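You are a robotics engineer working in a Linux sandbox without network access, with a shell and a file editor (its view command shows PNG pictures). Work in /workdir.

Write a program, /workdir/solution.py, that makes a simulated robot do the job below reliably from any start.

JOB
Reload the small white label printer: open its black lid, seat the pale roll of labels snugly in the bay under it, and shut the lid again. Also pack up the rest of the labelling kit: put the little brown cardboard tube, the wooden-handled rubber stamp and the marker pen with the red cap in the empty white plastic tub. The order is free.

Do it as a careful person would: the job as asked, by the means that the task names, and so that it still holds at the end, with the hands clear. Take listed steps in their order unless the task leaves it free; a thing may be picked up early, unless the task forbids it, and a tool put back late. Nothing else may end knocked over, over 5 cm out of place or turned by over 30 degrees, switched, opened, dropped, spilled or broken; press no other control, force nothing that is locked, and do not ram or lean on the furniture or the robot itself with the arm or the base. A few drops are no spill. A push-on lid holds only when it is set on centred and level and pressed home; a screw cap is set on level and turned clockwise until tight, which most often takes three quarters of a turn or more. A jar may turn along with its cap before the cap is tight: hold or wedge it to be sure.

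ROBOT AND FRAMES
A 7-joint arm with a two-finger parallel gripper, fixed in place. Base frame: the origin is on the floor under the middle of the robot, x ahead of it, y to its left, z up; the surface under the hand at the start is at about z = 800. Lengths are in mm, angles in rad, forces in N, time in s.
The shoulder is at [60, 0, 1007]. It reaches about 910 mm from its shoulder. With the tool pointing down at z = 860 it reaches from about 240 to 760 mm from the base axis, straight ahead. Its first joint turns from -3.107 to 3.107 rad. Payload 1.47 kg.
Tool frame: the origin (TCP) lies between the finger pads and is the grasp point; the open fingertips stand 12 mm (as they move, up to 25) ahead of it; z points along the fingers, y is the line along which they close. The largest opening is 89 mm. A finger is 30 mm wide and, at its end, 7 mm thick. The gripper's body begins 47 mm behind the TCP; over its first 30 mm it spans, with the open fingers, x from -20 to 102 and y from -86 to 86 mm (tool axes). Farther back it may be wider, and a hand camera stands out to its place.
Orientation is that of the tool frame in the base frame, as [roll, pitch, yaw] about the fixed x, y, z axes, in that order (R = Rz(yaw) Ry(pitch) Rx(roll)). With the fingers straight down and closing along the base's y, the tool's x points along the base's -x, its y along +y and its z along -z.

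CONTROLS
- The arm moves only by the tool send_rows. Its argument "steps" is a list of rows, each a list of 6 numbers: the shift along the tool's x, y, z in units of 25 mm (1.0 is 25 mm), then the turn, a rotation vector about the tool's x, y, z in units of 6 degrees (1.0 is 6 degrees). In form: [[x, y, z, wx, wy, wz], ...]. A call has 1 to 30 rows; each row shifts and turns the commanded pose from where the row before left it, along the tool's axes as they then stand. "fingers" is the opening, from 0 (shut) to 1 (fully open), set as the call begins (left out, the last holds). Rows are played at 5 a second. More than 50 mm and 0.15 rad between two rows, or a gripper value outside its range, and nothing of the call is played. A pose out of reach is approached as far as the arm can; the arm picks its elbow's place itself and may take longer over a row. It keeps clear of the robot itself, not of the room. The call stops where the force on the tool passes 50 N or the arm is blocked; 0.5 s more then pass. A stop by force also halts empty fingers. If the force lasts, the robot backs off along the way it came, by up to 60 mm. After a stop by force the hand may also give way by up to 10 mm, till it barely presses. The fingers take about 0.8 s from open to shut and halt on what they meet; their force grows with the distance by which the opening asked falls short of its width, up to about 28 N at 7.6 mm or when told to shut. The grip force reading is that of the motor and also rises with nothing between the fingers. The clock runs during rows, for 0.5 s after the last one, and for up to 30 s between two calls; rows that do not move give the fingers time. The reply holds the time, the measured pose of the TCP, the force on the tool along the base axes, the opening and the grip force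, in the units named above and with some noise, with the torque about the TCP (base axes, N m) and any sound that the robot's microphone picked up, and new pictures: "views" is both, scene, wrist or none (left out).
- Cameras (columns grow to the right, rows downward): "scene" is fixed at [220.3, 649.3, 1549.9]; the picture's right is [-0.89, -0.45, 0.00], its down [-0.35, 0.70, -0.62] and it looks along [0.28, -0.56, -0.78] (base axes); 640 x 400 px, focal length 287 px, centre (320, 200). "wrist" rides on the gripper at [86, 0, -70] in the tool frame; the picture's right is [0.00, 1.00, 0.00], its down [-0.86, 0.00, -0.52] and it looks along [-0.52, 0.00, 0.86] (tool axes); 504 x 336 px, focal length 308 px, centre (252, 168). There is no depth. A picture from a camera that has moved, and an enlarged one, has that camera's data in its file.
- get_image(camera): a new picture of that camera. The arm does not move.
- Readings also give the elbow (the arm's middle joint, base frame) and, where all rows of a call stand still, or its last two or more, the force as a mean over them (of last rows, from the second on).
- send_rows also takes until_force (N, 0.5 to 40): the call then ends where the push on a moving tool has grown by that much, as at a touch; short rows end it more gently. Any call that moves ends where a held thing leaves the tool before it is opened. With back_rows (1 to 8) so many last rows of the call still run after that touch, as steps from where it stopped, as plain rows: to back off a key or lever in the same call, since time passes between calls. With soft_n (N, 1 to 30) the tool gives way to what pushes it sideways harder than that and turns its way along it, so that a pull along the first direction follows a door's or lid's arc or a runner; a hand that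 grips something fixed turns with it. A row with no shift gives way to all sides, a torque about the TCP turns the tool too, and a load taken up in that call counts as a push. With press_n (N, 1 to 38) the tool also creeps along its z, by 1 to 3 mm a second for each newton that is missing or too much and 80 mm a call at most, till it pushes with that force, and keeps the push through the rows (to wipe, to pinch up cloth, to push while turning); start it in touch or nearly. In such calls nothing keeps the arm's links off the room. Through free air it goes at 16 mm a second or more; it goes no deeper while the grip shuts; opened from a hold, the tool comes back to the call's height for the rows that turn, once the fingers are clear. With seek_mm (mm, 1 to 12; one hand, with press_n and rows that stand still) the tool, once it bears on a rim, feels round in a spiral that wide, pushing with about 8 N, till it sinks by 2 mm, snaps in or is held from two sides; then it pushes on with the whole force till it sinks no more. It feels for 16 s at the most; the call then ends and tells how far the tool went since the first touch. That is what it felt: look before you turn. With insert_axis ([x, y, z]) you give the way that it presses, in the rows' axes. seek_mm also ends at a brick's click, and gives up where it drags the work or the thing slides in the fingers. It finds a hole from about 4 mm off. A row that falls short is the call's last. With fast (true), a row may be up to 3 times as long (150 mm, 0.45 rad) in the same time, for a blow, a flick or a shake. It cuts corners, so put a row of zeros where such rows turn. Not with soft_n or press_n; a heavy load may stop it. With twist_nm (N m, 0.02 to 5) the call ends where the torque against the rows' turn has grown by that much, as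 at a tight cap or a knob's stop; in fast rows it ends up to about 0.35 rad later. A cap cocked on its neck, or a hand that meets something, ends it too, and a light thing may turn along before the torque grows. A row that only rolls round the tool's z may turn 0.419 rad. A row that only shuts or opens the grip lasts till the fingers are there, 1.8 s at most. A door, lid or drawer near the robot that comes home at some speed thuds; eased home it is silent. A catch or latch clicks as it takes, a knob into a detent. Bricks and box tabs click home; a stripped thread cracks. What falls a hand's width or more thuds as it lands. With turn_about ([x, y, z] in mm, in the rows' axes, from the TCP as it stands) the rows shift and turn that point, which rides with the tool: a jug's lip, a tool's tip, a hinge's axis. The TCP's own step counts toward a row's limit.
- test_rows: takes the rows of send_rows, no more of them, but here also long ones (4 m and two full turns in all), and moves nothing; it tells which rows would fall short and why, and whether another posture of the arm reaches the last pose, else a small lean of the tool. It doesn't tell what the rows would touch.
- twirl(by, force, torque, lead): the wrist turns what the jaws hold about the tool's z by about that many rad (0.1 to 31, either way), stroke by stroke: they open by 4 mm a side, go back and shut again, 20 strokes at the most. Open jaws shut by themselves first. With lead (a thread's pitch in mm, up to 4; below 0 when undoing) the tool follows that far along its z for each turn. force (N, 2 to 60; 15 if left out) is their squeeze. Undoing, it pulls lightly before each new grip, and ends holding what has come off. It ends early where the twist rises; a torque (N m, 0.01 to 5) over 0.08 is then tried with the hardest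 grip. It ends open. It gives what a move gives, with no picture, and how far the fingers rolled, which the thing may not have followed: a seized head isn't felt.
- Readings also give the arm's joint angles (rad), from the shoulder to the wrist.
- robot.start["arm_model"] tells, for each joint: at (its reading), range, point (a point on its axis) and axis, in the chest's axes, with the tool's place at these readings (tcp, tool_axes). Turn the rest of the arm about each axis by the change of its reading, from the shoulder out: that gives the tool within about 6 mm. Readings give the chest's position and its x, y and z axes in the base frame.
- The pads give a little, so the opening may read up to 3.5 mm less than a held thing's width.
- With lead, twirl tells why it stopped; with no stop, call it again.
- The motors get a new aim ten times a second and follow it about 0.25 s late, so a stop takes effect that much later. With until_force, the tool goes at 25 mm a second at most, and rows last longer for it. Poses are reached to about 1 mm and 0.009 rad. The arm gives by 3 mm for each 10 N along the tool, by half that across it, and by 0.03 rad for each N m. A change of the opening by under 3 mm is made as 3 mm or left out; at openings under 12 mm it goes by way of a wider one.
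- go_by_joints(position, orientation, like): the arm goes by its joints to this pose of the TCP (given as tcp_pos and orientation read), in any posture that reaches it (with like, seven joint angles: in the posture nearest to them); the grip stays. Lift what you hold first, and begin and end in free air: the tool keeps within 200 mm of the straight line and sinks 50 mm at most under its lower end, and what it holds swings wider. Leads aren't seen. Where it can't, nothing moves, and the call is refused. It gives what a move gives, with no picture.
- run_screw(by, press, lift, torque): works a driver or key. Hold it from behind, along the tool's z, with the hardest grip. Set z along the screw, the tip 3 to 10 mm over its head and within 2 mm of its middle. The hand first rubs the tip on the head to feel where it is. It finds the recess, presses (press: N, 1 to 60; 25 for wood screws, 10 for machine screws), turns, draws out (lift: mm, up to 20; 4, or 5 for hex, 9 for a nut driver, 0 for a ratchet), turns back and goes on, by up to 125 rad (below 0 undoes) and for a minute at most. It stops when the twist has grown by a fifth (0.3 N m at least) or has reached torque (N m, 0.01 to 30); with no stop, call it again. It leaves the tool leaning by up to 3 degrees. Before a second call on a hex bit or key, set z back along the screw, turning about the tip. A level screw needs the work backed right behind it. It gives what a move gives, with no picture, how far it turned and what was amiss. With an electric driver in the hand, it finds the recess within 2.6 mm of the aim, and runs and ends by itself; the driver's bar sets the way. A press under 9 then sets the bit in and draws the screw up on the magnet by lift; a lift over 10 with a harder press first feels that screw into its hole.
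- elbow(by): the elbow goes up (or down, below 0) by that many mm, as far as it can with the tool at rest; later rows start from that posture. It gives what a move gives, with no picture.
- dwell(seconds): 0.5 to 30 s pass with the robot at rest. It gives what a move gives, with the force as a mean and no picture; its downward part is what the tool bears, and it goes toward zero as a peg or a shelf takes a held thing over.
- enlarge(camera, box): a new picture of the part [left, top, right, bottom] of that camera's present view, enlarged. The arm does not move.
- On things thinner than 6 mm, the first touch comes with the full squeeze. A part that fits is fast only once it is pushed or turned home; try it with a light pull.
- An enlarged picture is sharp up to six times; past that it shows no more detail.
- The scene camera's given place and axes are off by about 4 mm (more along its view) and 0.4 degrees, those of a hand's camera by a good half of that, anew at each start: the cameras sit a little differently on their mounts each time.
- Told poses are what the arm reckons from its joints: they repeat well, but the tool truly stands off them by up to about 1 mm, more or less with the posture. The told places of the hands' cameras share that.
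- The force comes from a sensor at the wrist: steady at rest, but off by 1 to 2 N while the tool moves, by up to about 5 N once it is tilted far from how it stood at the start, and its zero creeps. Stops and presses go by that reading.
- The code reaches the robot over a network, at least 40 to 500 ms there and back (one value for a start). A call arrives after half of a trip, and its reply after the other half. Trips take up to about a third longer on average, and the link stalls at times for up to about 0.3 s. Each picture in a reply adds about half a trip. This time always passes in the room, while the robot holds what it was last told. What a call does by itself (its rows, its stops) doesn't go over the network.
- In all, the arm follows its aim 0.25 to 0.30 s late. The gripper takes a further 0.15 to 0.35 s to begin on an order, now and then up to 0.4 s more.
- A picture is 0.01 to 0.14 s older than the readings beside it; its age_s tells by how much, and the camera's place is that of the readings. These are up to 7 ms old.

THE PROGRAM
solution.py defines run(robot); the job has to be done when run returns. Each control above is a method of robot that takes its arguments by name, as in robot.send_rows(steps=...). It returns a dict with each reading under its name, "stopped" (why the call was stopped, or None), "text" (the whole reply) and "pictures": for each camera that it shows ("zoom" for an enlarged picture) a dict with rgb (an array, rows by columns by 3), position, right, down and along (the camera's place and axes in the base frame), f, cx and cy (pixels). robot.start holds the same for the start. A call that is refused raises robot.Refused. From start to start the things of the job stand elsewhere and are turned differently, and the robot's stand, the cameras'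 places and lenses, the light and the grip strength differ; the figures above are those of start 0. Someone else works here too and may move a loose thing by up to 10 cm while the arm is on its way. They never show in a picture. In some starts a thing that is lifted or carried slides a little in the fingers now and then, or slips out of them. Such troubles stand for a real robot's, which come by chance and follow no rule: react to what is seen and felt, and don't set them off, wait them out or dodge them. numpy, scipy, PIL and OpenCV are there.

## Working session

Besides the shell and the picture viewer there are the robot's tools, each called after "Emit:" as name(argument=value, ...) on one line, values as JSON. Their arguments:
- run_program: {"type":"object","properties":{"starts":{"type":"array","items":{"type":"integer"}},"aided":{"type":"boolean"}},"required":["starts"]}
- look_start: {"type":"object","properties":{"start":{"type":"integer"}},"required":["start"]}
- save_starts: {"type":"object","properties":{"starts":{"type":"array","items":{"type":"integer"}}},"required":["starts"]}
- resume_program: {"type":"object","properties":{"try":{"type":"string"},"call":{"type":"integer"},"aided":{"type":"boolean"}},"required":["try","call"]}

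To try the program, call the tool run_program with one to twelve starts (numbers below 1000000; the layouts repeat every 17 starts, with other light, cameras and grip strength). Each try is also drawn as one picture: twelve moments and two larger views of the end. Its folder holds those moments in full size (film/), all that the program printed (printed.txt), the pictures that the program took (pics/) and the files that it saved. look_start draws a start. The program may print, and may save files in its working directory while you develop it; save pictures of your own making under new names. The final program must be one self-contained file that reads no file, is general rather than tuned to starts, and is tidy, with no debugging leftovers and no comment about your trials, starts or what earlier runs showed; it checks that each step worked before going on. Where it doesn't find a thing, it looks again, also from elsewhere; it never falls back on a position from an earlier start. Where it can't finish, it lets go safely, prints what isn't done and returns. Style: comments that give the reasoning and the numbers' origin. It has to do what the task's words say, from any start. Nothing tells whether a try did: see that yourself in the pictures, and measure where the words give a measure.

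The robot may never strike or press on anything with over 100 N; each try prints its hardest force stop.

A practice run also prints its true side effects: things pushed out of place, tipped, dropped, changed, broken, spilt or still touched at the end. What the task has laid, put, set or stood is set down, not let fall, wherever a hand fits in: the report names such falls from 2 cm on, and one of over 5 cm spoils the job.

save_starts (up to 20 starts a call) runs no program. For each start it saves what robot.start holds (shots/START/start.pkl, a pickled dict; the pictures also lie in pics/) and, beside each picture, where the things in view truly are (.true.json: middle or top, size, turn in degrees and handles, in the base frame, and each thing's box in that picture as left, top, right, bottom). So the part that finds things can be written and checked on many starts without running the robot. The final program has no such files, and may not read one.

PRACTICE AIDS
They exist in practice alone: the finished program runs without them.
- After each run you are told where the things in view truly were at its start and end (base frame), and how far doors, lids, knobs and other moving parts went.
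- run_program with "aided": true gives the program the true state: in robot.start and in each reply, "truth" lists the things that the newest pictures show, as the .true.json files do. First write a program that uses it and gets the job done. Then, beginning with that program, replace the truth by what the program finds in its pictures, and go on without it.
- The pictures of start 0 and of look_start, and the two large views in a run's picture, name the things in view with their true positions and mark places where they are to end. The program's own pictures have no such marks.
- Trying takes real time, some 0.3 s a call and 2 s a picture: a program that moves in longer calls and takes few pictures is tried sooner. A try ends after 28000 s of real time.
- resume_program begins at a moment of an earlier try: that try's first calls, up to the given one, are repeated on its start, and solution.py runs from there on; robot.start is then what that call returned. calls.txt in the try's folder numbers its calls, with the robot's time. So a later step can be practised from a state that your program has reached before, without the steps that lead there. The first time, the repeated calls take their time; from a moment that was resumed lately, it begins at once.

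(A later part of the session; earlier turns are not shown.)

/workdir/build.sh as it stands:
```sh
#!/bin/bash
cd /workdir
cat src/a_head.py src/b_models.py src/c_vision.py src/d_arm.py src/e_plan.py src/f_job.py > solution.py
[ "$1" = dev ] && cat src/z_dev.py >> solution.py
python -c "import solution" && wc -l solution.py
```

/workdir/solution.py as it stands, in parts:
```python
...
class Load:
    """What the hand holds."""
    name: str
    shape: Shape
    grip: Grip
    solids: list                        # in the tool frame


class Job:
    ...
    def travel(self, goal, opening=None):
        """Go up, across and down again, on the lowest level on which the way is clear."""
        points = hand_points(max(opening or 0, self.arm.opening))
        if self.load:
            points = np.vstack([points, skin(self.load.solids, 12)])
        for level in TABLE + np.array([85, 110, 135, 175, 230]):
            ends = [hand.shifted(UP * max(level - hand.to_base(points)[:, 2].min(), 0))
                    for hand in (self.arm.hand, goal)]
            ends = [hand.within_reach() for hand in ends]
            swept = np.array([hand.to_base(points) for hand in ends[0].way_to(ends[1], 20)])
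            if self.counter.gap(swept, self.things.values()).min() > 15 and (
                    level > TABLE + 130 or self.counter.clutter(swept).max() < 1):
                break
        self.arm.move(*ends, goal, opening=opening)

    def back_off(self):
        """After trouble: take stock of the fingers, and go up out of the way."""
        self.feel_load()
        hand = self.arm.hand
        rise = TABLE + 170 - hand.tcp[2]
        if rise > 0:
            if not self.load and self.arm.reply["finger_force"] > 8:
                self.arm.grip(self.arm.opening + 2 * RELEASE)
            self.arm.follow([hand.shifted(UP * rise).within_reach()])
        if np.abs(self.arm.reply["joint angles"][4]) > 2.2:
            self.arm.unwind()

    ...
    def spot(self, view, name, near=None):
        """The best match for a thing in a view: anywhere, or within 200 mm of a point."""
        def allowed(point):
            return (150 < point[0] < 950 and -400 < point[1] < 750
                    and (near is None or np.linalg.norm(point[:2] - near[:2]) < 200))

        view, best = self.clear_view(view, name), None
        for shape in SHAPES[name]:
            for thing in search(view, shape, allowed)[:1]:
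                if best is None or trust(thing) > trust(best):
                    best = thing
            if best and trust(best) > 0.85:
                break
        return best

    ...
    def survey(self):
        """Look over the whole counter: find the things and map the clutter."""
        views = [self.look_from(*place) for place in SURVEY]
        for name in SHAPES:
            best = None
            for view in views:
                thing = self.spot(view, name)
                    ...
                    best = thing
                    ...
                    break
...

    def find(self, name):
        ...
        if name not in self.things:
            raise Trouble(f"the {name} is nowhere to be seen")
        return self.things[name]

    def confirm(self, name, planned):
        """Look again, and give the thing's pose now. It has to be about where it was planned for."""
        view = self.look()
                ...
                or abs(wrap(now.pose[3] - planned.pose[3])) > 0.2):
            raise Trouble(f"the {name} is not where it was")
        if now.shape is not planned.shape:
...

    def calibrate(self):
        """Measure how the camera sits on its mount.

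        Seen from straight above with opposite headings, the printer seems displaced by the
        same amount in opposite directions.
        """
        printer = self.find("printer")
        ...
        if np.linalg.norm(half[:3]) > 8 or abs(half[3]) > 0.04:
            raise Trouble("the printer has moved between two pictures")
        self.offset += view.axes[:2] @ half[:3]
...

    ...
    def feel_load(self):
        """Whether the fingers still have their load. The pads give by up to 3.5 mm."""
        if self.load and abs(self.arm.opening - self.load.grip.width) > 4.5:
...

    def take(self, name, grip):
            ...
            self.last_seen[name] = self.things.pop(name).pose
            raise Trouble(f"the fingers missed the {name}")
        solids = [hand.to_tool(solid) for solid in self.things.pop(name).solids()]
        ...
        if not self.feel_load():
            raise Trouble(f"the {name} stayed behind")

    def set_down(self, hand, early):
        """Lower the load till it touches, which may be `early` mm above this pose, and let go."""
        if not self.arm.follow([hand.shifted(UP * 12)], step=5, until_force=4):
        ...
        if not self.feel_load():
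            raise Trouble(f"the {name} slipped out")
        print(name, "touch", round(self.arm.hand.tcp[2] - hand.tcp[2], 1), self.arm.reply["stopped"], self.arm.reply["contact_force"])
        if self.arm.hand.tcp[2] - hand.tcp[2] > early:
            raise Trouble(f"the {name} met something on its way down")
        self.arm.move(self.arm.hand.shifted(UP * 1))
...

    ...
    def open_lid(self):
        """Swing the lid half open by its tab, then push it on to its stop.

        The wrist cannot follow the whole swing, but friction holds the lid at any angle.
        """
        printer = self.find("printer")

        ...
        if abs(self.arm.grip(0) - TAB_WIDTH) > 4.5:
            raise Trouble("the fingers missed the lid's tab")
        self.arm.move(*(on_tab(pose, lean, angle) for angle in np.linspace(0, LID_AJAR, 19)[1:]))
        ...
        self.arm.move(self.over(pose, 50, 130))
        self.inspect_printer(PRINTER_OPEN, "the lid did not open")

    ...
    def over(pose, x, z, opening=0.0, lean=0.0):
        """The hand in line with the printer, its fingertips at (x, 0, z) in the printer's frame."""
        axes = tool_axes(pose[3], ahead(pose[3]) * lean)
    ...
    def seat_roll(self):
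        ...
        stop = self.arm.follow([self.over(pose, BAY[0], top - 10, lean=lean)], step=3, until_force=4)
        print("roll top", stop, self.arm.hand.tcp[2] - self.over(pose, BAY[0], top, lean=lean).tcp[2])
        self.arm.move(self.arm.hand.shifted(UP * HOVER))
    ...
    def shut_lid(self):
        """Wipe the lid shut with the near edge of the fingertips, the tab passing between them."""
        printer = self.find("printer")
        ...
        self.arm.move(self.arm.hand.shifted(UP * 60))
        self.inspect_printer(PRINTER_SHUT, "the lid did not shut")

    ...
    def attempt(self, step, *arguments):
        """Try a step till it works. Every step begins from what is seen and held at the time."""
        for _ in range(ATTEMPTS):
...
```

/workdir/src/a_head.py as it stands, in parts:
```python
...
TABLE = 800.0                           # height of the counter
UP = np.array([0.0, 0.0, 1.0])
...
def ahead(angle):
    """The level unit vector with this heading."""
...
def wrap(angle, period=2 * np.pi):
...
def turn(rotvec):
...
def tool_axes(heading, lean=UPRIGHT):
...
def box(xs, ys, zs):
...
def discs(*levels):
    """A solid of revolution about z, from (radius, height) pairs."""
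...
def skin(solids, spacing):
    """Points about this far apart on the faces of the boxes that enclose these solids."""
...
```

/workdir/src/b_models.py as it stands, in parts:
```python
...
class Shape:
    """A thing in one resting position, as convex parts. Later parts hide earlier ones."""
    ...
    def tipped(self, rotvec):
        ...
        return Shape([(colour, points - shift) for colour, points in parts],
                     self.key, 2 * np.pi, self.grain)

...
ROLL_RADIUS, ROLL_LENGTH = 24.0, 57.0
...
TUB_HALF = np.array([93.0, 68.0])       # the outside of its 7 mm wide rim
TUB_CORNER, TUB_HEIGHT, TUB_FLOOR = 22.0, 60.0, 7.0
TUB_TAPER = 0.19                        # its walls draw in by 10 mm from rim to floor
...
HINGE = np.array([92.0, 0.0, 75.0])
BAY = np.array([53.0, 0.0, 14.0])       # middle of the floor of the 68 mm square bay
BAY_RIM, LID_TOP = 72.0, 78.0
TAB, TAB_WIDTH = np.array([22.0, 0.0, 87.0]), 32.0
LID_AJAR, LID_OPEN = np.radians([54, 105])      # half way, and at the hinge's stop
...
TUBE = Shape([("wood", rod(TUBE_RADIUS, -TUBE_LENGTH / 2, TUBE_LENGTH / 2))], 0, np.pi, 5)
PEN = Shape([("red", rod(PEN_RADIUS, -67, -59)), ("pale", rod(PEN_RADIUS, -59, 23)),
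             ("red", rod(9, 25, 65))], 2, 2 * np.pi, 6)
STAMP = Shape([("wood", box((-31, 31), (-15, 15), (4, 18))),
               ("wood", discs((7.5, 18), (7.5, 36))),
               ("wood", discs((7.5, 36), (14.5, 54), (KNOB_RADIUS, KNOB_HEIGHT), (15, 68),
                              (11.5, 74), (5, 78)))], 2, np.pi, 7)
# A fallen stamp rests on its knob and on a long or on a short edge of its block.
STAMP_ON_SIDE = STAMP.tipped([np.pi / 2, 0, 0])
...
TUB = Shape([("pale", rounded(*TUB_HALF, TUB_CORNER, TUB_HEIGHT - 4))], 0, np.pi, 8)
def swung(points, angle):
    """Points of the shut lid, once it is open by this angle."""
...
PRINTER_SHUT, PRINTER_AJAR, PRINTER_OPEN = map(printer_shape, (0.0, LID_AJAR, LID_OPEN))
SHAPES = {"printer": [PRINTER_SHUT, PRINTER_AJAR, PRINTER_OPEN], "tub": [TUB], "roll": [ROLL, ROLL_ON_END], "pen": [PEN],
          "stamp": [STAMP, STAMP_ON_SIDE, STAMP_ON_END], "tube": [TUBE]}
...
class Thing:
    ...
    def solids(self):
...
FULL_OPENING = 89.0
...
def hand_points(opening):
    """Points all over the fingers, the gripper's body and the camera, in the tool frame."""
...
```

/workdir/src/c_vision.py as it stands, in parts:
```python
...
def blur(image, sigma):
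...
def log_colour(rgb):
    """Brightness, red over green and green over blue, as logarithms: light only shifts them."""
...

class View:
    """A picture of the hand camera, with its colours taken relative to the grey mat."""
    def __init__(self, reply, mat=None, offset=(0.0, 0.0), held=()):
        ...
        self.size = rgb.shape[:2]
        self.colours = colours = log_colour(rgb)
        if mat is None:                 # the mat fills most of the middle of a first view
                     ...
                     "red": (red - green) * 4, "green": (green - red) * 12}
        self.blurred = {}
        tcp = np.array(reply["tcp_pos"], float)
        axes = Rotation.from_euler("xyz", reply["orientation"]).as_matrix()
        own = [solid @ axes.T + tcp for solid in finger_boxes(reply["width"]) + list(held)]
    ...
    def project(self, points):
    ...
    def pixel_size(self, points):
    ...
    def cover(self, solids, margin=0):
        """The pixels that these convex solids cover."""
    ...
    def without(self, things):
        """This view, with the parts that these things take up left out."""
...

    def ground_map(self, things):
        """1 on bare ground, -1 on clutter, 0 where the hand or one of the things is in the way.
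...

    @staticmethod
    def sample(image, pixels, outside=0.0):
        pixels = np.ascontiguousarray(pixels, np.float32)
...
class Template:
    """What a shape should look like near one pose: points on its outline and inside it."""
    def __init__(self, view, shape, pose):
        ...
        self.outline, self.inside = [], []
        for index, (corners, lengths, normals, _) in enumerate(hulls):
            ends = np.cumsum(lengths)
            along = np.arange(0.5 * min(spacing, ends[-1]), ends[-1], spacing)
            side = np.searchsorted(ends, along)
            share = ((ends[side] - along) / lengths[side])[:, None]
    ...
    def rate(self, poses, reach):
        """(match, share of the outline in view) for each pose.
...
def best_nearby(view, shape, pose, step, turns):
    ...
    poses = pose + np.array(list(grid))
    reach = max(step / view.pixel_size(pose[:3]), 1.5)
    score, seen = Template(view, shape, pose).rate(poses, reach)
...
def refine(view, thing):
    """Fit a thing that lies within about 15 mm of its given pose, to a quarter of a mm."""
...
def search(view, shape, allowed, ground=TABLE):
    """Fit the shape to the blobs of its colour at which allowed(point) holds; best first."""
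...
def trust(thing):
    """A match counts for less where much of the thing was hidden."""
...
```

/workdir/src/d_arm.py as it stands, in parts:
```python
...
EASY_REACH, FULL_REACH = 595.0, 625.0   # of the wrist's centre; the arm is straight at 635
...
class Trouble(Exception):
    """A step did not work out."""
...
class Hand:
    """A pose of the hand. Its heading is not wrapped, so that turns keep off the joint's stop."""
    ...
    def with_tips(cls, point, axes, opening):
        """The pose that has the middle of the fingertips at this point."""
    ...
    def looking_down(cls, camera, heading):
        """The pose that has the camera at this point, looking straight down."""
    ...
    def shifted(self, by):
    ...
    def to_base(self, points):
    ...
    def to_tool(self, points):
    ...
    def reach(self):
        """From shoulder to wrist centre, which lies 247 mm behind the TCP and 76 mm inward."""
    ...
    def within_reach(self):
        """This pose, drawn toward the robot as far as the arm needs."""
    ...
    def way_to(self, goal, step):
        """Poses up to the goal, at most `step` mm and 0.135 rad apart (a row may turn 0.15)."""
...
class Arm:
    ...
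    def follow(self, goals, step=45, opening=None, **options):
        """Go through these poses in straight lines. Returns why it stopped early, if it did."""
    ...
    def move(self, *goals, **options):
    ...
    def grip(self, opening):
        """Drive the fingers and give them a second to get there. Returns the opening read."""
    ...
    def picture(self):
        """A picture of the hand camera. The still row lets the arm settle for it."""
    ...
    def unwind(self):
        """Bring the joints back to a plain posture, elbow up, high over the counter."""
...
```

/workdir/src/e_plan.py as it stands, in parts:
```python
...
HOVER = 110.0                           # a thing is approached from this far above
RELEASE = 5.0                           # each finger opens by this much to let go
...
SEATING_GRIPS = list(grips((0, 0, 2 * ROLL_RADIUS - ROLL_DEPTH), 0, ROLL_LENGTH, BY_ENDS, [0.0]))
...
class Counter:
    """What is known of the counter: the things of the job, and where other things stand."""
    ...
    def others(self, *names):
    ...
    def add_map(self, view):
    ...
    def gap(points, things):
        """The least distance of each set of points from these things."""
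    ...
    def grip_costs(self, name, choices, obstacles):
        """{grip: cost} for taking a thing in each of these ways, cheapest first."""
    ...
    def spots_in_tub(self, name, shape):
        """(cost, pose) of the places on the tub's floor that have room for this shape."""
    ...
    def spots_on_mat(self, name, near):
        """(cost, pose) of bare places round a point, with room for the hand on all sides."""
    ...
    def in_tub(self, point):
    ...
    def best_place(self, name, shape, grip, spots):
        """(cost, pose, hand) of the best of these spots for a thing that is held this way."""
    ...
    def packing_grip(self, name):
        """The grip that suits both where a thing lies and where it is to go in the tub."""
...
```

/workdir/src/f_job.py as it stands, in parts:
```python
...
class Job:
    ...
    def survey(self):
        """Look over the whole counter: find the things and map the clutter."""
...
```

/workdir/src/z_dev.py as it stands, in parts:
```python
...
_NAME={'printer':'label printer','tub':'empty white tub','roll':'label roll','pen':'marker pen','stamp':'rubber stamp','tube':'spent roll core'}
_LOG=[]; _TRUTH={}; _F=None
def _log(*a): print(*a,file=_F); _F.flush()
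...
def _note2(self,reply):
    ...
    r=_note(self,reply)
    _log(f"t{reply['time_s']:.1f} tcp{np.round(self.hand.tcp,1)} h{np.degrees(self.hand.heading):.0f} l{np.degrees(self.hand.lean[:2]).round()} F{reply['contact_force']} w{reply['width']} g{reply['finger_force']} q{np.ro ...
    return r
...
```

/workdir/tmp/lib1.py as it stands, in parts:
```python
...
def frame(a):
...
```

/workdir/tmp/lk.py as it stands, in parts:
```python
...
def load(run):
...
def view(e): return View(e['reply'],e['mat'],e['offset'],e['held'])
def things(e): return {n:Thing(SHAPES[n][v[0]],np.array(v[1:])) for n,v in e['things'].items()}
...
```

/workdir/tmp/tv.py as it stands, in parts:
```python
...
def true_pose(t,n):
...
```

View /workdir/tmp/a.png

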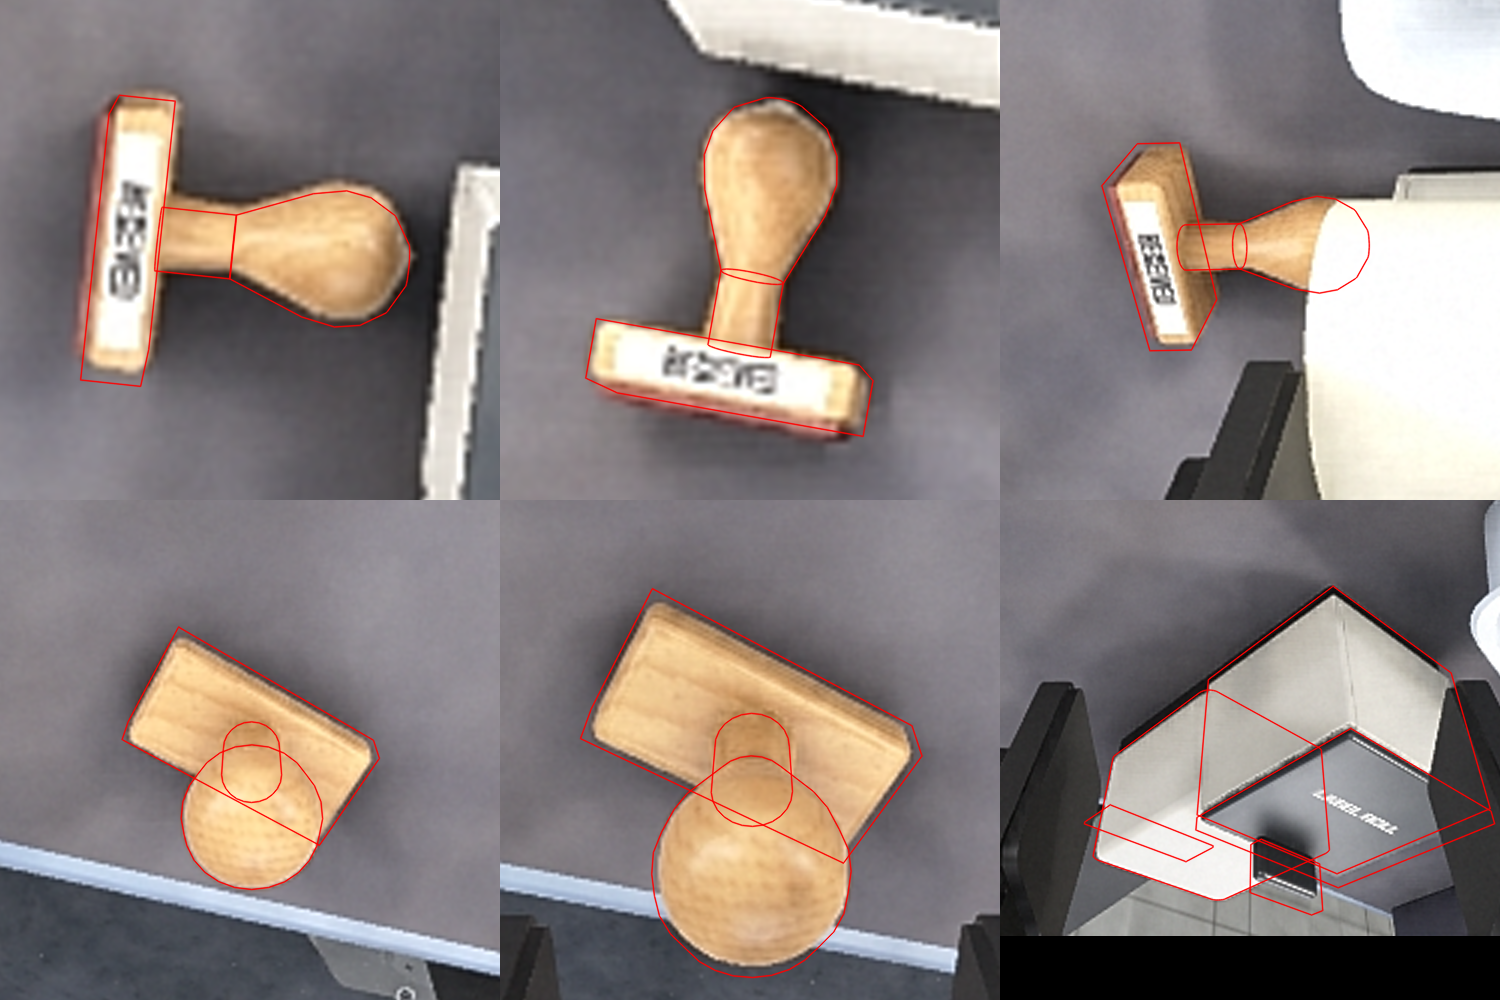

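```bash
cd /workdir && python - <<'E'
p='src/c_vision.py'; s=open(p).read()
s=s.replace("reach = max(step / view.pixel_size(pose[:3]), 1.5)","reach = max(max(step, 1.8) / view.pixel_size(pose[:3]), 1.5)    # models are good to 2 mm")
s=s.replace('''        for index, (corners, lengths, normals, _) in enumerate(hulls):
            ends''','''        for index, (corners, lengths, normals, _) in enumerate(hulls):
            if colours[index] == "unseen":
                continue
            ends''')
open(p,'w').write(s)
p='src/b_models.py'; s=open(p).read()
s=s.replace("22.0, 60.0, 7.0","22.0, 60.0, 4.0")
s=s.replace('''("wood", box((-31, 31), (-15, 15), (4, 18)))''','''("wood", box((-30, 30), (-14, 14), (5, 18)))''')
s=s.replace('''(11.5, 74), (5, 78)))], 2, np.pi, 7)''','''(11.5, 74), (5, 78)))],
              2, np.pi, 7, filled=(1, 2))       # the block bears a white label''')
s=s.replace("self.key, 2 * np.pi, self.grain)","self.key, 2 * np.pi, self.grain, self.filled)")
s=s.replace('''STAMP = Shape(''','''PEN_ON_WHITE = replace(PEN, parts=[PEN.parts[0], ("unseen", PEN.parts[1][1]), PEN.parts[2]])
STAMP = Shape(''')
open(p,'w').write(s)
E
cd tmp && cat > t3.py <<'E'
from lk import *
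L=load('013')
for i in (19,20,21,24,26,134):
    e=L[i]; v=view(e); tp=true_pose(e['truth'],'stamp')
    print(i,[(round(trust(t),2),(t.pose-tp).round(0)[:2]) for sh in SHAPES['stamp'] for t in search(v.without([x for n,x in things(e).items() if n not in('tub','stamp')]),sh,lambda p:True)[:2]])
for i in (10,15,16,19,20):
    e=L[i]; v=view(e)
    for n,sh in (('pen',PEN),('pen',PEN_ON_WHITE),('tube',TUBE)):
        tp=true_pose(e['truth'],n)
        print(i,n,[(round(trust(t),2),(t.pose-tp).round(0)[:2]) for t in search(v,sh,lambda p:True,804)[:2]])
E
python t3.py
```

```text
19 [(np.float32(0.36), array([12., -7.])), (np.float32(0.29), array([17.,  5.])), (np.float32(0.69), array([2., 1.])), (np.float32(0.3), array([ -3., -35.])), (np.float32(0.65), array([6., 3.])), (np.float32(0.37), array([4., 3.]))]
20 [(np.float32(0.27), array([ 20., -30.])), (np.float32(0.27), array([18.,  1.])), (np.float32(0.81), array([ 3., -0.])), (np.float32(0.3), array([392., 222.])), (np.float32(0.69), array([8., 2.])), (np.float32(0.39), array([ 7., -9.]))]
21 [(np.float32(0.48), array([-10.,  -6.])), (np.float32(0.48), array([-10.,  -6.])), (np.float32(0.72), array([1., 0.])), (np.float32(0.72), array([1., 0.])), (np.float32(0.58), array([-5.,  2.])), (np.float32(0.38), array([ -5., -36.]))]
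24 [(np.float32(0.34), array([-11.,   5.])), (np.float32(0.34), array([-11.,   5.])), (np.float32(0.8), array([-0., -0.])), (np.float32(0.36), array([ -2., -33.])), (np.float32(0.56), array([-5.,  4.])), (np.float32(0.38), array([ -2., -35.]))]
26 [(np.float32(0.38), array([-10.,  12.])), (np.float32(0.38), array([-10.,  12.])), (np.float32(0.54), array([-0.,  1.])), (np.float32(0.18), array([ -7., -16.])), (np.float32(0.4), array([-6.,  3.])), (np.float32(0.2), array([ -8., -15.]))]
134 [(np.float32(0.18), array([13.,  2.])), (np.float32(0.15), array([36., -0.])), (np.float32(0.27), array([5., 9.])), (np.float32(0.25), array([5., 8.])), (np.float32(0.24), array([ 3., -8.])), (np.float32(0.19), array([16.,  9.]))]
10 pen [(np.float32(0.82), array([-1.,  1.])), (np.float32(0.82), array([-1.,  0.]))]
10 pen [(np.float32(0.86), array([-1.,  1.])), (np.float32(0.86), array([-1.,  1.]))]
10 tube [(np.float32(0.09), array([ -51., -459.]))]
15 pen [(np.float32(0.88), array([0., 1.])), (np.float32(0.88), array([0., 1.]))]
15 pen [(np.float32(0.93), array([-1.,  0.])), (np.float32(0.93), array([-1.,  0.]))]
15 tube [(np.float32(0.14), array([-188., -384.])), (np.float32(0.14), array([-189., -386.]))]
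16 pen [(np.float32(0.88), array([-0., -0.])), (np.float32(0.88), array([-0.,  0.]))]
16 pen [(np.float32(0.92), array([-1.,  0.])), (np.float32(0.92), array([-1.,  0.]))]
16 tube [(np.float32(0.91), array([-1., -2.])), (np.float32(0.91), array([-1., -2.]))]
19 pen [(np.float32(0.89), array([-1.,  3.])), (np.float32(0.89), array([-1.,  3.]))]
19 pen [(np.float32(0.93), array([1., 3.])), (np.float32(0.93), array([1., 4.]))]
19 tube [(np.float32(0.9), array([0., 2.])), (np.float32(0.9), array([0., 2.]))]
20 pen [(np.float32(0.85), array([-1.,  3.])), (np.float32(0.85), array([-1.,  3.]))]
20 pen [(np.float32(0.88), array([0., 2.])), (np.float32(0.88), array([0., 2.]))]
20 tube [(np.float32(0.91), array([1., 1.])), (np.float32(0.91), array([1., 1.]))]
```

```bash
cd /workdir && python - <<'E'
p='src/c_vision.py'; s=open(p).read()
s=s.replace('''            if colours[index] == "unseen":
                continue
''','')
open(p,'w').write(s)
p='src/b_models.py'; s=open(p).read()
s=s.replace('''PEN_ON_WHITE = replace(PEN, parts=[PEN.parts[0], ("unseen", PEN.parts[1][1]), PEN.parts[2]])
''','')
s=s.replace("(-14, 14), (5, 18)","(-14, 14), (3, 18)")
open(p,'w').write(s)
E
cd tmp && sed -i 's/(.pen.,PEN_ON_WHITE),//' t3.py && python t3.py | head -6 | sed 's/np.float32//g;s/array//g' && python tv.py
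```

```text
19 [((0.37), ([11., -7.])), ((0.29), ([17.,  4.])), ((0.84), ([ 3., -0.])), ((0.29), ([ -4., -36.])), ((0.63), ([6., 2.])), ((0.3), ([  4., -12.]))]
20 [((0.28), ([18.,  1.])), ((0.28), ([ 20., -29.])), ((0.84), ([ 3., -0.])), ((0.84), ([ 3., -0.])), ((0.77), ([8., 1.])), ((0.4), ([  7., -10.]))]
21 [((0.48), ([-10.,  -6.])), ((0.48), ([-10.,  -6.])), ((0.83), ([ 0., -0.])), ((0.83), ([ 1., -0.])), ((0.56), ([-5.,  3.])), ((0.37), ([ -4., -36.]))]
24 [((0.35), ([-11.,   4.])), ((0.35), ([-11.,   5.])), ((0.83), ([0., 1.])), ((0.36), ([ -2., -35.])), ((0.54), ([-5.,  4.])), ((0.37), ([ -5., -35.]))]
26 [((0.39), ([-10.,  12.])), ((0.39), ([-10.,  12.])), ((0.58), ([-0.,  1.])), ((0.18), ([ -8., -12.])), ((0.39), ([-6.,  2.])), ((0.19), ([-12., -11.]))]
134 [((0.2), ([13.,  3.])), ((0.14), ([37., -0.])), ((0.27), ([5., 7.])), ((0.26), ([5., 7.])), ((0.23), ([ 3., -9.])), ((0.18), ([17.,  9.]))]
t17 | printer 0.86 -1.3,-2.6,0.6 x0.56/1@3 | tub 0.86 -1.9,-2.1,-0.4 x0.28/0@709 | roll 0.97 -1.2,-1.3,-0.5 x0.87/1@2 | pen 0.96 -2.1,-3.5,-0.4 x0.61/0@52 | stamp 0.94 0.0,-3.0,0.8 x0.62/0@376 | tube 0.95 -1.4,-2.7,1.0 x0.77/0@16 15s
t18 | printer 0.83 1.1,0.3,0.0 x0.50/1@1 | tub 0.85 -2.1,-0.0,0.8 x0.40/0@34 | roll 0.97 -1.4,-0.4,0.2 x0.57/1@5 | pen 0.94 -1.8,1.2,0.3 x0.46/0@34 | stamp 0.94 -1.0,-0.4,0.3 x0.53/2@322 | tube 0.94 -1.0,-1.1,-0.7 x0.56/0@313 15s
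t19 | printer 0.82 0.7,-1.5,0.5 x0.51/1@2 | tub 0.85 -1.8,-2.6,0.7 x0.42/0@663 | roll 0.97 -0.4,-1.3,-1.0 x0.92/1@3 | pen 0.95 -0.3,-1.6,-0.4 x0.47/0@34 | stamp 0.94 -0.2,-3.2,-2.0 x0.69/0@480 | tube 0.95 1.0,-0.9,0.1 x0.62/0@280 17s
t20 | printer 0.85 1.7,1.1,-0.2 x0.53/1@3 | tub 0.97 1.7,1.2,0.1 x0.34/0@381 | roll 0.97 -0.6,-0.4,-0.4 x0.77/1@6 | pen 0.90 -0.9,2.1,0.3 x0.46/0@38 | stamp 0.91 0.3,-2.2,-0.2 x0.69/0@330 | tube 0.93 0.4,0.8,-0.3 x0.56/0@234 17s
t21 | printer 0.88 5.5,1.1,-0.6 x0.49/1@3 | tub 0.82 3.1,2.2,1.4 x0.38/0@648 | roll 0.97 3.1,1.6,-1.5 x0.51/0@82 | pen 0.94 0.5,2.6,0.1 x0.46/0@20 | stamp 0.92 2.7,1.8,-0.0 x0.50/2@4 | tube 0.94 2.0,1.5,-0.8 x0.52/0@203 15s
t22 | printer 0.89 2.9,-1.5,-0.3 x0.51/1@3 | tub 0.94 1.4,-3.0,0.0 x0.33/0@52 | roll 0.97 1.3,-1.5,0.7 x0.81/1@7 | pen 0.87 1.4,-0.7,-0.9 x0.16/0@493 | stamp 0.93 1.3,-2.4,0.4 x0.67/2@10 | tube 0.95 0.8,-2.2,0.0 x0.57/0@565 16s
t23 | printer 0.88 0.1,1.6,-0.5 x0.56/1@3 | tub 0.85 -1.2,2.3,-1.7 x0.27/0@352 | roll 0.97 -1.4,1.6,0.3 x0.75/1@4 | pen 0.95 -0.7,2.1,0.2 x0.62/0@44 | stamp 0.93 -1.5,1.5,-0.2 x0.63/2@4 | tube 0.95 -1.7,1.8,0.1 x0.54/0@311 16s
t24 | printer 0.86 0.4,1.5,0.5 x0.53/1@4 | tub 0.96 -0.6,2.3,0.2 x0.41/0@577 | roll 0.97 0.7,0.1,-0.1 x0.86/1@5 | pen 0.92 -0.3,1.1,-0.3 x0.50/0@37 | stamp 0.93 -0.0,1.9,0.3 x0.71/2@276 | tube 0.93 -1.8,1.1,-0.4 x0.58/0@732 15s
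t25 | printer 0.86 -0.4,2.1,-0.1 x0.52/1@3 | tub 0.96 -0.6,1.6,0.6 x0.31/0@212 | roll 0.97 -1.2,1.7,-0.4 x0.69/1@8 | pen 0.93 1.2,0.5,-0.6 x0.50/0@37 | stamp NONE x0.48/0@598 | tube 0.93 -0.6,1.5,-0.6 x0.61/0@520 17s
```

```bash
cd /workdir && python - <<'E'
p='src/c_vision.py'; s=open(p).read()
i=s.index("    def ground_map("); j=s.index("    @staticmethod\n    def sample(")
s=s[:i]+'''    def share(self, image, points):
        """The mean of an image over those of the points that are in view."""
        pixels = self.project(points)[None]
        shown = self.sample(self.visible, pixels)
        return (self.sample(image, pixels) * shown).sum() / (shown.sum() + 0.5)

    def ground_map(self, things):
        """1 on bare ground, -1 on clutter, 0 where the hand or one of the things is in the way."""
        known = np.zeros(self.size, bool)
        for thing in things:            # dark fruit may hang over the tub's rim
            own = blur(self.light, 3) > 0.1 if thing.shape is TUB else True
            known |= (self.cover(thing.solids(), 8) > 0) & own
        # Mere lines, such as the mat's border and the edges of shadows, are no clutter.
        clutter = cv2.morphologyEx(np.uint8((self.bare == 0) & ~known), cv2.MORPH_OPEN,
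                                   np.ones((15, 15)))
        return (self.bare - clutter) * self.visible

'''+s[j:]
s=s.replace("self.colours = colours = log_colour(rgb)","colours = log_colour(rgb)")
s=s.replace('''        self.blurred = {}
''','''        self.blurred = {}
        self.bare = bare_ground(colours)
''')
s=s.replace('''class View:''','''def bare_ground(colours):
    """1 on large smooth areas. Fruit, crates and bowls are full of edges."""
    colours = blur(colours, 1.0) * np.float32([1, 2, 2])
    slope = np.sqrt((np.array(np.gradient(colours, axis=(0, 1))) ** 2).sum((0, 3)))
    smooth = cv2.morphologyEx(np.uint8(slope < 0.03), cv2.MORPH_OPEN, np.ones((5, 5)))
    _, areas, sizes, _ = cv2.connectedComponentsWithStats(smooth)
    return np.float32(sizes[areas, cv2.CC_STAT_AREA] > 4000) * smooth


class View:''')
open(p,'w').write(s)
E
cd tmp && cat > t4.py <<'E'
from tv import *
for f in sorted(glob.glob('/workdir/runs/010_*/survey.pkl')):
    out,t=pickle.load(open(f,'rb'))
    mat=View(out[1]).mat; vs=[View(r,mat) for r in out]
    G=[];B=[]
    for n in ('pen','stamp','tube'):
        tp=true_pose(t,n)
        for v in vs:
            for sh in SHAPES[n]:
                for th in search(v,sh,lambda p:150<p[0]<950 and -350<p[1]<750):
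                    if trust(th)<0.5: continue
                    r=v.share(v.bare,th.pose[:3]+discs((45,0),(60,0)))
                    d=np.hypot(*(th.pose-tp)[:2])
                    if d<10 and sh is SHAPES[n][0]: G.append(round(float(r),2))
                    elif d>60: B.append((n[0],round(float(trust(th)),2),round(float(r),2)))
    print(min(G),sorted(set(B),key=lambda x:-x[1])[:8])
E
python t4.py
```

```text
0.68 [('t', 0.68, 0.63), ('t', 0.67, 0.64), ('s', 0.62, 0.63), ('t', 0.62, 0.0), ('t', 0.59, 0.85), ('t', 0.59, 0.12), ('t', 0.56, 0.81), ('t', 0.56, 0.8)]
0.61 [('t', 0.56, 0.32), ('s', 0.53, 0.41), ('t', 0.53, 0.0), ('t', 0.52, 0.15)]
0.54 [('s', 0.69, 0.75), ('s', 0.67, 0.68), ('t', 0.62, 0.64), ('t', 0.59, 0.49), ('t', 0.58, 0.71), ('t', 0.58, 0.7), ('t', 0.58, 0.46), ('s', 0.57, 0.74)]
0.61 [('s', 0.69, 0.74), ('s', 0.69, 0.68), ('s', 0.67, 0.68), ('t', 0.56, 0.79), ('t', 0.56, 0.52), ('t', 0.55, 0.75), ('s', 0.51, 0.73), ('t', 0.5, 0.19)]
0.39 [('t', 0.52, 0.22), ('t', 0.51, 0.35), ('t', 0.5, 0.2)]
0.61 [('t', 0.57, 0.0), ('t', 0.51, 0.16)]
0.46 [('t', 0.54, 0.02), ('t', 0.53, 0.47), ('t', 0.53, 0.0)]
0.62 [('s', 0.71, 0.85), ('s', 0.7, 0.83), ('s', 0.69, 0.83), ('s', 0.59, 0.8), ('t', 0.58, 0.0), ('s', 0.55, 0.81), ('t', 0.51, 0.76)]
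0.57 [('t', 0.61, 0.0), ('t', 0.59, 0.15), ('t', 0.53, 0.0), ('t', 0.52, 0.0)]
```

```bash
cd /workdir/tmp && sed -i 's/B.append((n\[0\],round(float(trust(th)),2),round(float(r),2)))/B.append((n[0],round(float(trust(th)),2),round(float(r),2),int(th.pose[0]),int(th.pose[1])))/; s/\[:8\])/[:5])/' t4.py && python t4.py
```

```text
0.68 [('t', 0.68, 0.63, 431, 734), ('t', 0.67, 0.64, 431, 732), ('s', 0.62, 0.63, 436, 731), ('t', 0.62, 0.0, 828, 216), ('t', 0.59, 0.85, 520, 358)]
0.61 [('t', 0.56, 0.32, 853, 292), ('t', 0.53, 0.0, 507, -367), ('s', 0.53, 0.41, 278, 742), ('t', 0.52, 0.15, 835, 318)]
0.54 [('s', 0.69, 0.75, 390, 647), ('s', 0.67, 0.68, 393, 658), ('t', 0.62, 0.64, 520, 157), ('t', 0.59, 0.49, 542, 744), ('t', 0.58, 0.46, 543, 744)]
0.61 [('s', 0.69, 0.68, 388, 669), ('s', 0.69, 0.74, 385, 659), ('s', 0.67, 0.68, 382, 670), ('t', 0.56, 0.52, 537, 758), ('t', 0.56, 0.79, 381, 332)]
0.39 [('t', 0.52, 0.22, 419, 174), ('t', 0.51, 0.35, 386, 206), ('t', 0.5, 0.2, 386, 174)]
0.61 [('t', 0.57, 0.0, 622, -360), ('t', 0.51, 0.16, 881, 387)]
0.46 [('t', 0.54, 0.02, 805, 410), ('t', 0.53, 0.0, 882, -312), ('t', 0.53, 0.47, 265, 410)]
0.62 [('s', 0.71, 0.85, 323, 738), ('s', 0.7, 0.83, 323, 724), ('s', 0.69, 0.83, 323, 725), ('s', 0.59, 0.8, 326, 708), ('t', 0.58, 0.0, 611, -361)]
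0.57 [('t', 0.61, 0.0, 538, -331), ('t', 0.59, 0.15, 798, 381), ('t', 0.53, 0.0, 864, -348), ('t', 0.53, 0.0, 863, -347), ('t', 0.52, 0.0, 862, -345)]
```

```bash
cd /workdir && cat > src/f_job.py <<'E'
# --------------------------------------------------------------------------------------- job

KIT = ("pen", "tube", "stamp")          # the long pen needs the empty tub, the tall stamp is last
# A clear view of the right thing matches by over 0.8, look-alikes by 0.7 at most. Less will do
# for a thing that is where it was expected, and in the tub, where nothing else is red or brown.
SURE, LIKELY, IN_TUB = 0.78, 0.55, 0.35
# Camera places (x, y, heading). From 460 mm over the counter a picture spans 750 x 500 mm.
OVERVIEW, CLOSE_VIEW = 460.0, 320.0
SURVEY = [(400, 220, 0), (400, 440, 0), (650, 330, 0), (680, -20, 0), (400, 0, 0)]
WIDER_SURVEY = [(420, -200, -1.5), (420, 150, -1.5), (420, 300, 1.5), (560, 560, 0.7),
                (740, 150, 0), (620, -250, -0.4)]
ATTEMPTS = 8


class Lost(Trouble):
    """A thing is nowhere to be seen, so that trying again is of no use."""


@dataclass(eq=False)
class Load:
    """What the hand holds."""
    name: str
    shape: Shape
    grip: Grip
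    solids: list                        # in the tool frame


class Job:
    def __init__(self, robot):
        self.arm, self.counter = Arm(robot), Counter()
        self.things = self.counter.things
        self.astray = {}                # things that have to be looked for, and near which point
        self.mat, self.offset = None, np.zeros(2)
        self.load = None
        self.seated = False

    # Moving about

    def travel(self, goal, opening=None):
        """Go up, across and down again, on the lowest level on which the way is clear."""
        points = hand_points(max(opening or 0, self.arm.opening))
        if self.load:
            points = np.vstack([points, skin(self.load.solids, 12)])
        for level in TABLE + np.array([85, 110, 135, 175, 230]):
            ends = [hand.shifted(UP * max(level - hand.to_base(points)[:, 2].min(), 0))
                    for hand in (self.arm.hand, goal)]
            ends = [hand.within_reach() for hand in ends]
            swept = np.array([hand.to_base(points) for hand in ends[0].way_to(ends[1], 20)])
            if self.counter.gap(swept, self.things.values()).min() > 15 and (
                    level > TABLE + 130 or self.counter.clutter(swept).max() < 1):
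                break
        self.arm.move(*ends, goal, opening=opening)

    def back_off(self):
        """After trouble: take stock of the fingers, and go up out of the way."""
        if not self.feel_load() and self.arm.reply["finger_force"] > 8:
            self.arm.grip(self.arm.opening + 2 * RELEASE)
        rise = TABLE + 150 - self.arm.hand.tcp[2]
        if rise > 0:
            self.arm.follow([self.arm.hand.shifted(UP * rise).within_reach()])
        if np.abs(self.arm.reply["joint angles"][4]) > 2.2:
            self.arm.unwind()

    # Looking

    def look(self):
        view = View(self.arm.picture(), self.mat, self.offset,
                    self.load.solids if self.load else ())
        if self.mat is None:
            self.mat = view.mat
        return view

    def look_from(self, x, y, heading, height=OVERVIEW):
        goal = Hand.looking_down(np.array([x, y, TABLE + height]), heading).within_reach()
        self.travel(goal, None if self.load else FULL_OPENING)
        return self.look()

    def look_at(self, point, heading=0.0):
        """A close view from above, with the point a little nearer than the picture's middle."""
        return self.look_from(max(point[0], 400), point[1], heading, CLOSE_VIEW)

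    def spot(self, view, name, shapes, near=None):
        """The best match for a thing in a view: anywhere, or within 200 mm of a point."""
        def allowed(point):
            return (150 < point[0] < 950 and -400 < point[1] < 750
                    and (near is None or np.linalg.norm(point[:2] - near[:2]) < 200))

        # The other things are left out, so that none of them is taken for this one.
        view = view.without(self.counter.others(name, "tub"))
        found = [thing for shape in shapes for thing in search(view, shape, allowed)]
        best = max(found, key=trust, default=None)
        if best and name != "tub" and self.counter.in_tub(best.pose[:3]):
            best = refine(view, Thing(best.shape, best.pose + [0, 0, TUB_FLOOR, 0]))
        return best

    def accept(self, name, thing):
        """Take this match for the thing, if it is good enough."""
        if thing is None:
            return False
        self.report(name, thing)
        inside = name in KIT and self.counter.in_tub(thing.pose[:3])
        if trust(thing) < (IN_TUB if inside else SURE):
            return False
        self.things[name] = thing
        self.astray.pop(name, None)
        return True

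    def recheck(self, view, name, exactly=True):
        """Fit a known thing to a new view. If it should show there but doesn't, it is astray."""
        old = self.things[name]
        inside = self.counter.in_tub(old.pose[:3])
        clear = view.without(self.counter.others(name, "tub" if inside else name))
        if Template(clear, old.shape, old.pose).rate(old.pose[None], 1.5)[1][0] < 0.4:
            return
        new = refine(clear, old)
        self.report(name, new)
        shapes = [old.shape] if name == "printer" else SHAPES[name]
        if new.score < 0.7 and self.accept(name, self.spot(view, name, shapes, old.pose)):
            return
        if new.score < LIKELY:
            self.astray[name] = old.pose[:3]
        elif exactly or new.seen > 0.8:
            self.things[name] = new

    def report(self, name, new):
        pass

    def survey(self):
        """Look over the whole counter: find the things and map the clutter."""
        views = [self.look_from(*place) for place in SURVEY]
        for name, shapes in SHAPES.items():
            found = []
            for view in views:
                found += filter(None, [self.spot(view, name, shapes[:1])])
                if found and trust(found[-1]) > 0.9:
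                    break
            best = max(found, key=trust, default=None)
            if not self.accept(name, best):
                self.astray[name] = best.pose[:3] if best else np.array([500.0, 200.0, TABLE])
        for view in views:
            self.counter.add_map(view)

    def find(self, name):
        """The thing as last fitted. If it is astray, look for it from more and more places."""
        if name not in self.astray:
            return self.things[name]
        x, y, _ = self.astray[name]
        places = sorted(SURVEY + WIDER_SURVEY, key=lambda at: np.hypot(at[0] - x, at[1] - y))
        for place in [(max(x, 400), y, 0.0)] + places:
            thing = self.spot(self.look_from(*place), name, SHAPES[name])
            if thing and 0.45 < trust(thing) < 0.9:     # worth a closer look
                thing = self.spot(self.look_at(thing.pose), name, SHAPES[name], thing.pose)
            if self.accept(name, thing):
                return thing
        raise Lost(f"the {name} is nowhere to be seen")

    def confirm(self, name, planned):
        """Look again, and give the thing's pose now. It has to be about where it was planned for."""
        view = self.look()
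        self.recheck(view, name)
        for other in list(self.things):
            if other != name:
                self.recheck(view, other, exactly=False)
        now = self.things[name]
        if (name in self.astray or now.shape is not planned.shape
                or np.linalg.norm(now.pose[:3] - planned.pose[:3]) > 12
                or abs(wrap(now.pose[3] - planned.pose[3])) > 0.2):
            raise Trouble(f"the {name} is not where it was")
        return now.pose

    def calibrate(self):
        """Measure how the camera sits on its mount.

        Seen from straight above with opposite headings, the printer seems displaced by the
        same amount in opposite directions.
        """
        printer = self.find("printer")
        fits = []
        for side in (1, -1):
            view = self.look_from(*printer.pose[:2], side * np.pi / 2, 300)
            self.recheck(view, "printer")
            fits.append(self.find("printer").pose)
        half = (fits[0] - fits[1]) / 2
        if np.linalg.norm(half[:3]) > 8 or abs(half[3]) > 0.04:
            raise Trouble("the printer has moved between two pictures")
        self.offset += view.axes[:2] @ half[:3]
        self.things["printer"].pose += half

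    # Taking and setting down

    def feel_load(self):
        """Whether the fingers still have their load. The pads give by up to 3.5 mm."""
        if self.load and abs(self.arm.opening - self.load.grip.width) > 4.5:
            self.astray[self.load.name] = self.arm.hand.tcp
            self.load = None
        return self.load is not None

    def take(self, name, grip):
        thing = self.things[name]
        self.travel(grip.hand(thing.pose).shifted(UP * HOVER), grip.opening())
        self.arm.move(grip.hand(self.confirm(name, thing)).shifted(UP * 40))
        pose = self.confirm(name, thing)
        hand = grip.hand(pose)
        self.astray[name] = pose[:3]    # should the fingers push it or miss it
        self.arm.move(hand, until_force=5)
        if abs(self.arm.grip(grip.width - 8) - grip.width) > 4.5:
            self.arm.grip(grip.opening())
            raise Trouble(f"the fingers missed the {name}")
        solids = [hand.to_tool(solid) for solid in self.things.pop(name).solids()]
        self.load = Load(name, thing.shape, grip, solids)
        self.arm.move(hand.shifted(UP * 80))
        if not self.feel_load():
            raise Trouble(f"the {name} stayed behind")

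    def set_down(self, hand, early):
        """Lower the load till it touches, which may be `early` mm above this pose, and let go."""
        if not self.arm.follow([hand.shifted(UP * 12)], step=5, until_force=4):
            self.arm.follow([hand.shifted(UP * -5)], step=2, until_force=3)
        name = self.load.name
        if not self.feel_load():
            raise Trouble(f"the {name} slipped out")
        print(name, "touch", round(self.arm.hand.tcp[2] - hand.tcp[2], 1))
        if self.arm.hand.tcp[2] - hand.tcp[2] > early:
            raise Trouble(f"the {name} met something on its way down")
        self.arm.move(self.arm.hand.shifted(UP * 1))
        self.arm.grip(self.arm.opening + 2 * RELEASE)
        self.load = None
        self.arm.move(self.arm.hand.shifted(UP * HOVER).within_reach())

    def put_on_mat(self):
        load = self.load
        spots = self.counter.spots_on_mat(load.name, self.arm.hand.tcp)
        _, pose, hand = self.counter.best_place(load.name, load.shape, load.grip, spots)
        self.travel(hand.shifted(UP * 85))
        self.set_down(hand, 25)
        self.astray[load.name] = pose[:3]

    # The kit

    def is_packed(self, name):
        self.find("tub")
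        return self.counter.in_tub(self.find(name).pose[:3])

    def pack(self, name):
        if not self.load:
            if self.is_packed(name):
                return
            self.take(name, self.counter.packing_grip(name))
        load, tub = self.load, self.find("tub")
        spots = self.counter.spots_in_tub(name, load.shape)
        _, pose, hand = self.counter.best_place(name, load.shape, load.grip, spots)
        self.travel(hand.shifted(UP * HOVER))
        self.arm.move(hand.shifted(self.confirm("tub", tub)[:3] - tub.pose[:3] + UP * 65))
        shift = self.confirm("tub", tub)[:3] - tub.pose[:3]
        self.set_down(hand.shifted(shift), 20)
        self.things[name] = Thing(load.shape, pose + np.append(shift, 0))
        del self.astray[name]
        self.recheck(self.look(), name)
        if not self.is_packed(name):
            raise Trouble(f"the {name} is not in the tub")

    # The printer

    @staticmethod
    def over(pose, x, z, opening=0.0, lean=0.0):
        """The hand in line with the printer, its fingertips at (x, 0, z) in the printer's frame."""
        axes = tool_axes(pose[3], ahead(pose[3]) * lean)
        return Hand.with_tips(to_base(pose, [x, 0, z]), axes, opening)

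    def see_lid(self):
        """Look straight down on the printer. The whiter the bay, the farther the lid is open."""
        for _ in range(3):
            pose = self.find("printer").pose
            view = self.look_at(to_base(pose, BAY), pose[3])
            fits = [refine(view, Thing(shape, pose)) for shape in SHAPES["printer"]]
            printer = max(fits, key=trust)
            self.report("printer", printer)
            if trust(printer) > 0.65:
                bay = BAY * [1, 0, 0] + box(np.arange(-28, 29, 4), np.arange(-24, 25, 4), [BAY_RIM])
                white = view.share(view.match["pale"], to_base(printer.pose, bay))
                print("white", round(white, 2))
                shape = PRINTER_SHUT if white < 0.15 else PRINTER_AJAR if white < 0.7 else PRINTER_OPEN
                self.things["printer"] = replace(printer, shape=shape)
                return shape
            self.astray["printer"] = pose[:3]
        raise Trouble("the printer cannot be made out")

    def open_lid(self):
        """Swing the lid half open by its tab, then push it on to its stop.

        The wrist cannot follow the whole swing, but friction holds the lid at any angle.
        """
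        printer = self.find("printer")

        def on_tab(pose, lean, angle=0.0):
            axes = turn(UP * pose[3]) @ turn([0, angle, 0]) @ tool_axes(0.0, ahead(0) * lean)
            return Hand.with_tips(to_base(pose, swung(TAB - 2 * UP, angle)), axes, TAB_WIDTH)

        # Leaning outward at first keeps the wrist within reach at the end of the swing.
        lean = min(np.radians([18, 24, 30]), key=lambda lean: lean + max(
            on_tab(printer.pose, lean, LID_AJAR).reach() - EASY_REACH, 0))
        self.travel(on_tab(printer.pose, lean).shifted(UP * HOVER), TAB_WIDTH + 20)
        self.arm.move(on_tab(self.confirm("printer", printer), lean).shifted(UP * 45))
        pose = self.confirm("printer", printer)
        self.arm.move(on_tab(pose, lean), until_force=5)
        if abs(self.arm.grip(0) - TAB_WIDTH) > 4.5:
            raise Trouble("the fingers missed the lid's tab")
        self.things["printer"] = Thing(PRINTER_OPEN, pose)      # the most that it may take up
        self.arm.move(*(on_tab(pose, lean, angle) for angle in np.linspace(0, LID_AJAR, 19)[1:]))
        self.arm.grip(TAB_WIDTH + 22)
        self.arm.move(self.arm.hand.shifted(-30 * self.arm.hand.axes[:, 2]))
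        # The shut fingers push 55 mm above the hinge, till their front is 10 mm past it.
        self.arm.move(self.over(pose, 12, 175), opening=0)
        self.arm.move(self.over(pose, 12, 130))
        self.arm.move(self.over(pose, HINGE[0] - 5, 130), step=5)
        self.arm.move(self.over(pose, 50, 130))
        if self.see_lid() is not PRINTER_OPEN:
            raise Trouble("the lid did not open")

    def seat_roll(self):
        if not self.load:
            self.find("roll")
            costs = self.counter.grip_costs("roll", SEATING_GRIPS, self.counter.others("roll"))
            self.take("roll", next(iter(costs)))
        printer = self.find("printer")

        def on_rim(pose):               # 3 mm toward the front keeps the camera off the lid
            return self.over(pose, BAY[0] - 3, BAY_RIM, ROLL_LENGTH)

        self.travel(on_rim(printer.pose).shifted(UP * 90 - 25 * ahead(printer.pose[3])))
        self.arm.move(on_rim(self.confirm("printer", printer)).shifted(UP * 55))
        pose = self.confirm("printer", printer)
        self.set_down(on_rim(pose), 5)
        self.look()
        # The shut fingers feel for the top of the roll, leaning so that the camera clears the lid.
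        lean = np.radians(12)
        top = BAY[2] + 2 * ROLL_RADIUS
        self.arm.move(self.over(pose, BAY[0], top + 40, lean=lean), opening=0)
        stop = self.arm.follow([self.over(pose, BAY[0], top - 10, lean=lean)], step=3, until_force=4)
        print("roll top", bool(stop), round(self.arm.hand.tcp[2] - self.over(pose, BAY[0], top, lean=lean).tcp[2], 1))
        self.arm.move(self.arm.hand.shifted(UP * HOVER))
        self.see_lid()
        self.seated = True

    def shut_lid(self):
        """Wipe the lid shut with the near edge of the fingertips, the tab passing between them."""
        printer = self.find("printer")
        opening = TAB_WIDTH + 14

        def on_lid(pose, angle):        # that edge is 15 mm from the middle of the fingers
            x, _, z = swung([HINGE[0] - 60, 0, LID_TOP], angle)
            return self.over(pose, x + 15, z, opening)

        def behind(pose, height):       # the open lid's top edge leans 23 mm past the hinge
            return self.over(pose, HINGE[0] + 23 + 8 + 15, height, opening)

        self.travel(behind(printer.pose, 185), opening)
        pose = self.confirm("printer", printer)
        self.arm.move(behind(pose, 135), until_force=5)
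        self.arm.move(*(on_lid(pose, angle) for angle in np.radians(np.arange(90, 9, -5))), step=6)
        stop = self.arm.follow([on_lid(pose, 0).shifted(-8 * UP)], step=2, until_force=10)
        print("lid top", bool(stop), round(self.arm.hand.tcp[2] - on_lid(pose, 0).tcp[2], 1))
        self.arm.move(self.arm.hand.shifted(UP * 60))
        if self.see_lid() is not PRINTER_SHUT:
            raise Trouble("the lid did not shut")

    def reload(self):
        if not self.load:
            lid = self.see_lid()
            if self.seated and lid is PRINTER_SHUT:
                return
            if lid is PRINTER_AJAR and not self.seated:
                self.shut_lid()
            if lid is not PRINTER_OPEN and not self.seated:
                self.open_lid()
        if not self.seated:
            self.seat_roll()
        self.shut_lid()

    def attempt(self, step, *arguments):
        """Try a step till it works. Every step begins from what is seen and held at the time."""
        for _ in range(ATTEMPTS):
            try:
                step(*arguments)
                return True
            except (Trouble, self.arm.robot.Refused) as trouble:
                print(f"{self.arm.reply['time_s']:.0f} s: {str(trouble)[:70]}")
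                self.back_off()
                if isinstance(trouble, Lost):
                    break
        return False


def run(robot):
    job = Job(robot)
    job.attempt(job.survey)
    job.attempt(job.calibrate)
    for name in KIT:
        job.attempt(job.pack, name)
    job.attempt(job.reload)
E
python - <<'E'
p='/workdir/src/z_dev.py'; s=open(p).read()
s=s.replace("""*[l for l in reply['text'].splitlines() if 'sound' in l.lower() or 'heard' in l.lower()])""","""*[f'{k}={v}' for k,v in reply.items() if k not in _KNOWN])""")
s=s.replace("_LOG=[];","np.set_printoptions(suppress=True)\n_KNOWN={'stopped', 'text', 'time_s', 'tcp_pos', 'orientation', 'contact_force', 'wrist_torque', 'width', 'finger_force', 'joint angles', 'elbow', 'chest position', 'chest axes', 'pictures', 'arm_model','truth','mean force'}\n_LOG=[];")
s=s.replace("{reply['stopped'] or ''}","{(reply['stopped'] or '')[:60]}")
open(p,'w').write(s)
E
./build.sh dev
```

```text
1253 solution.py
```

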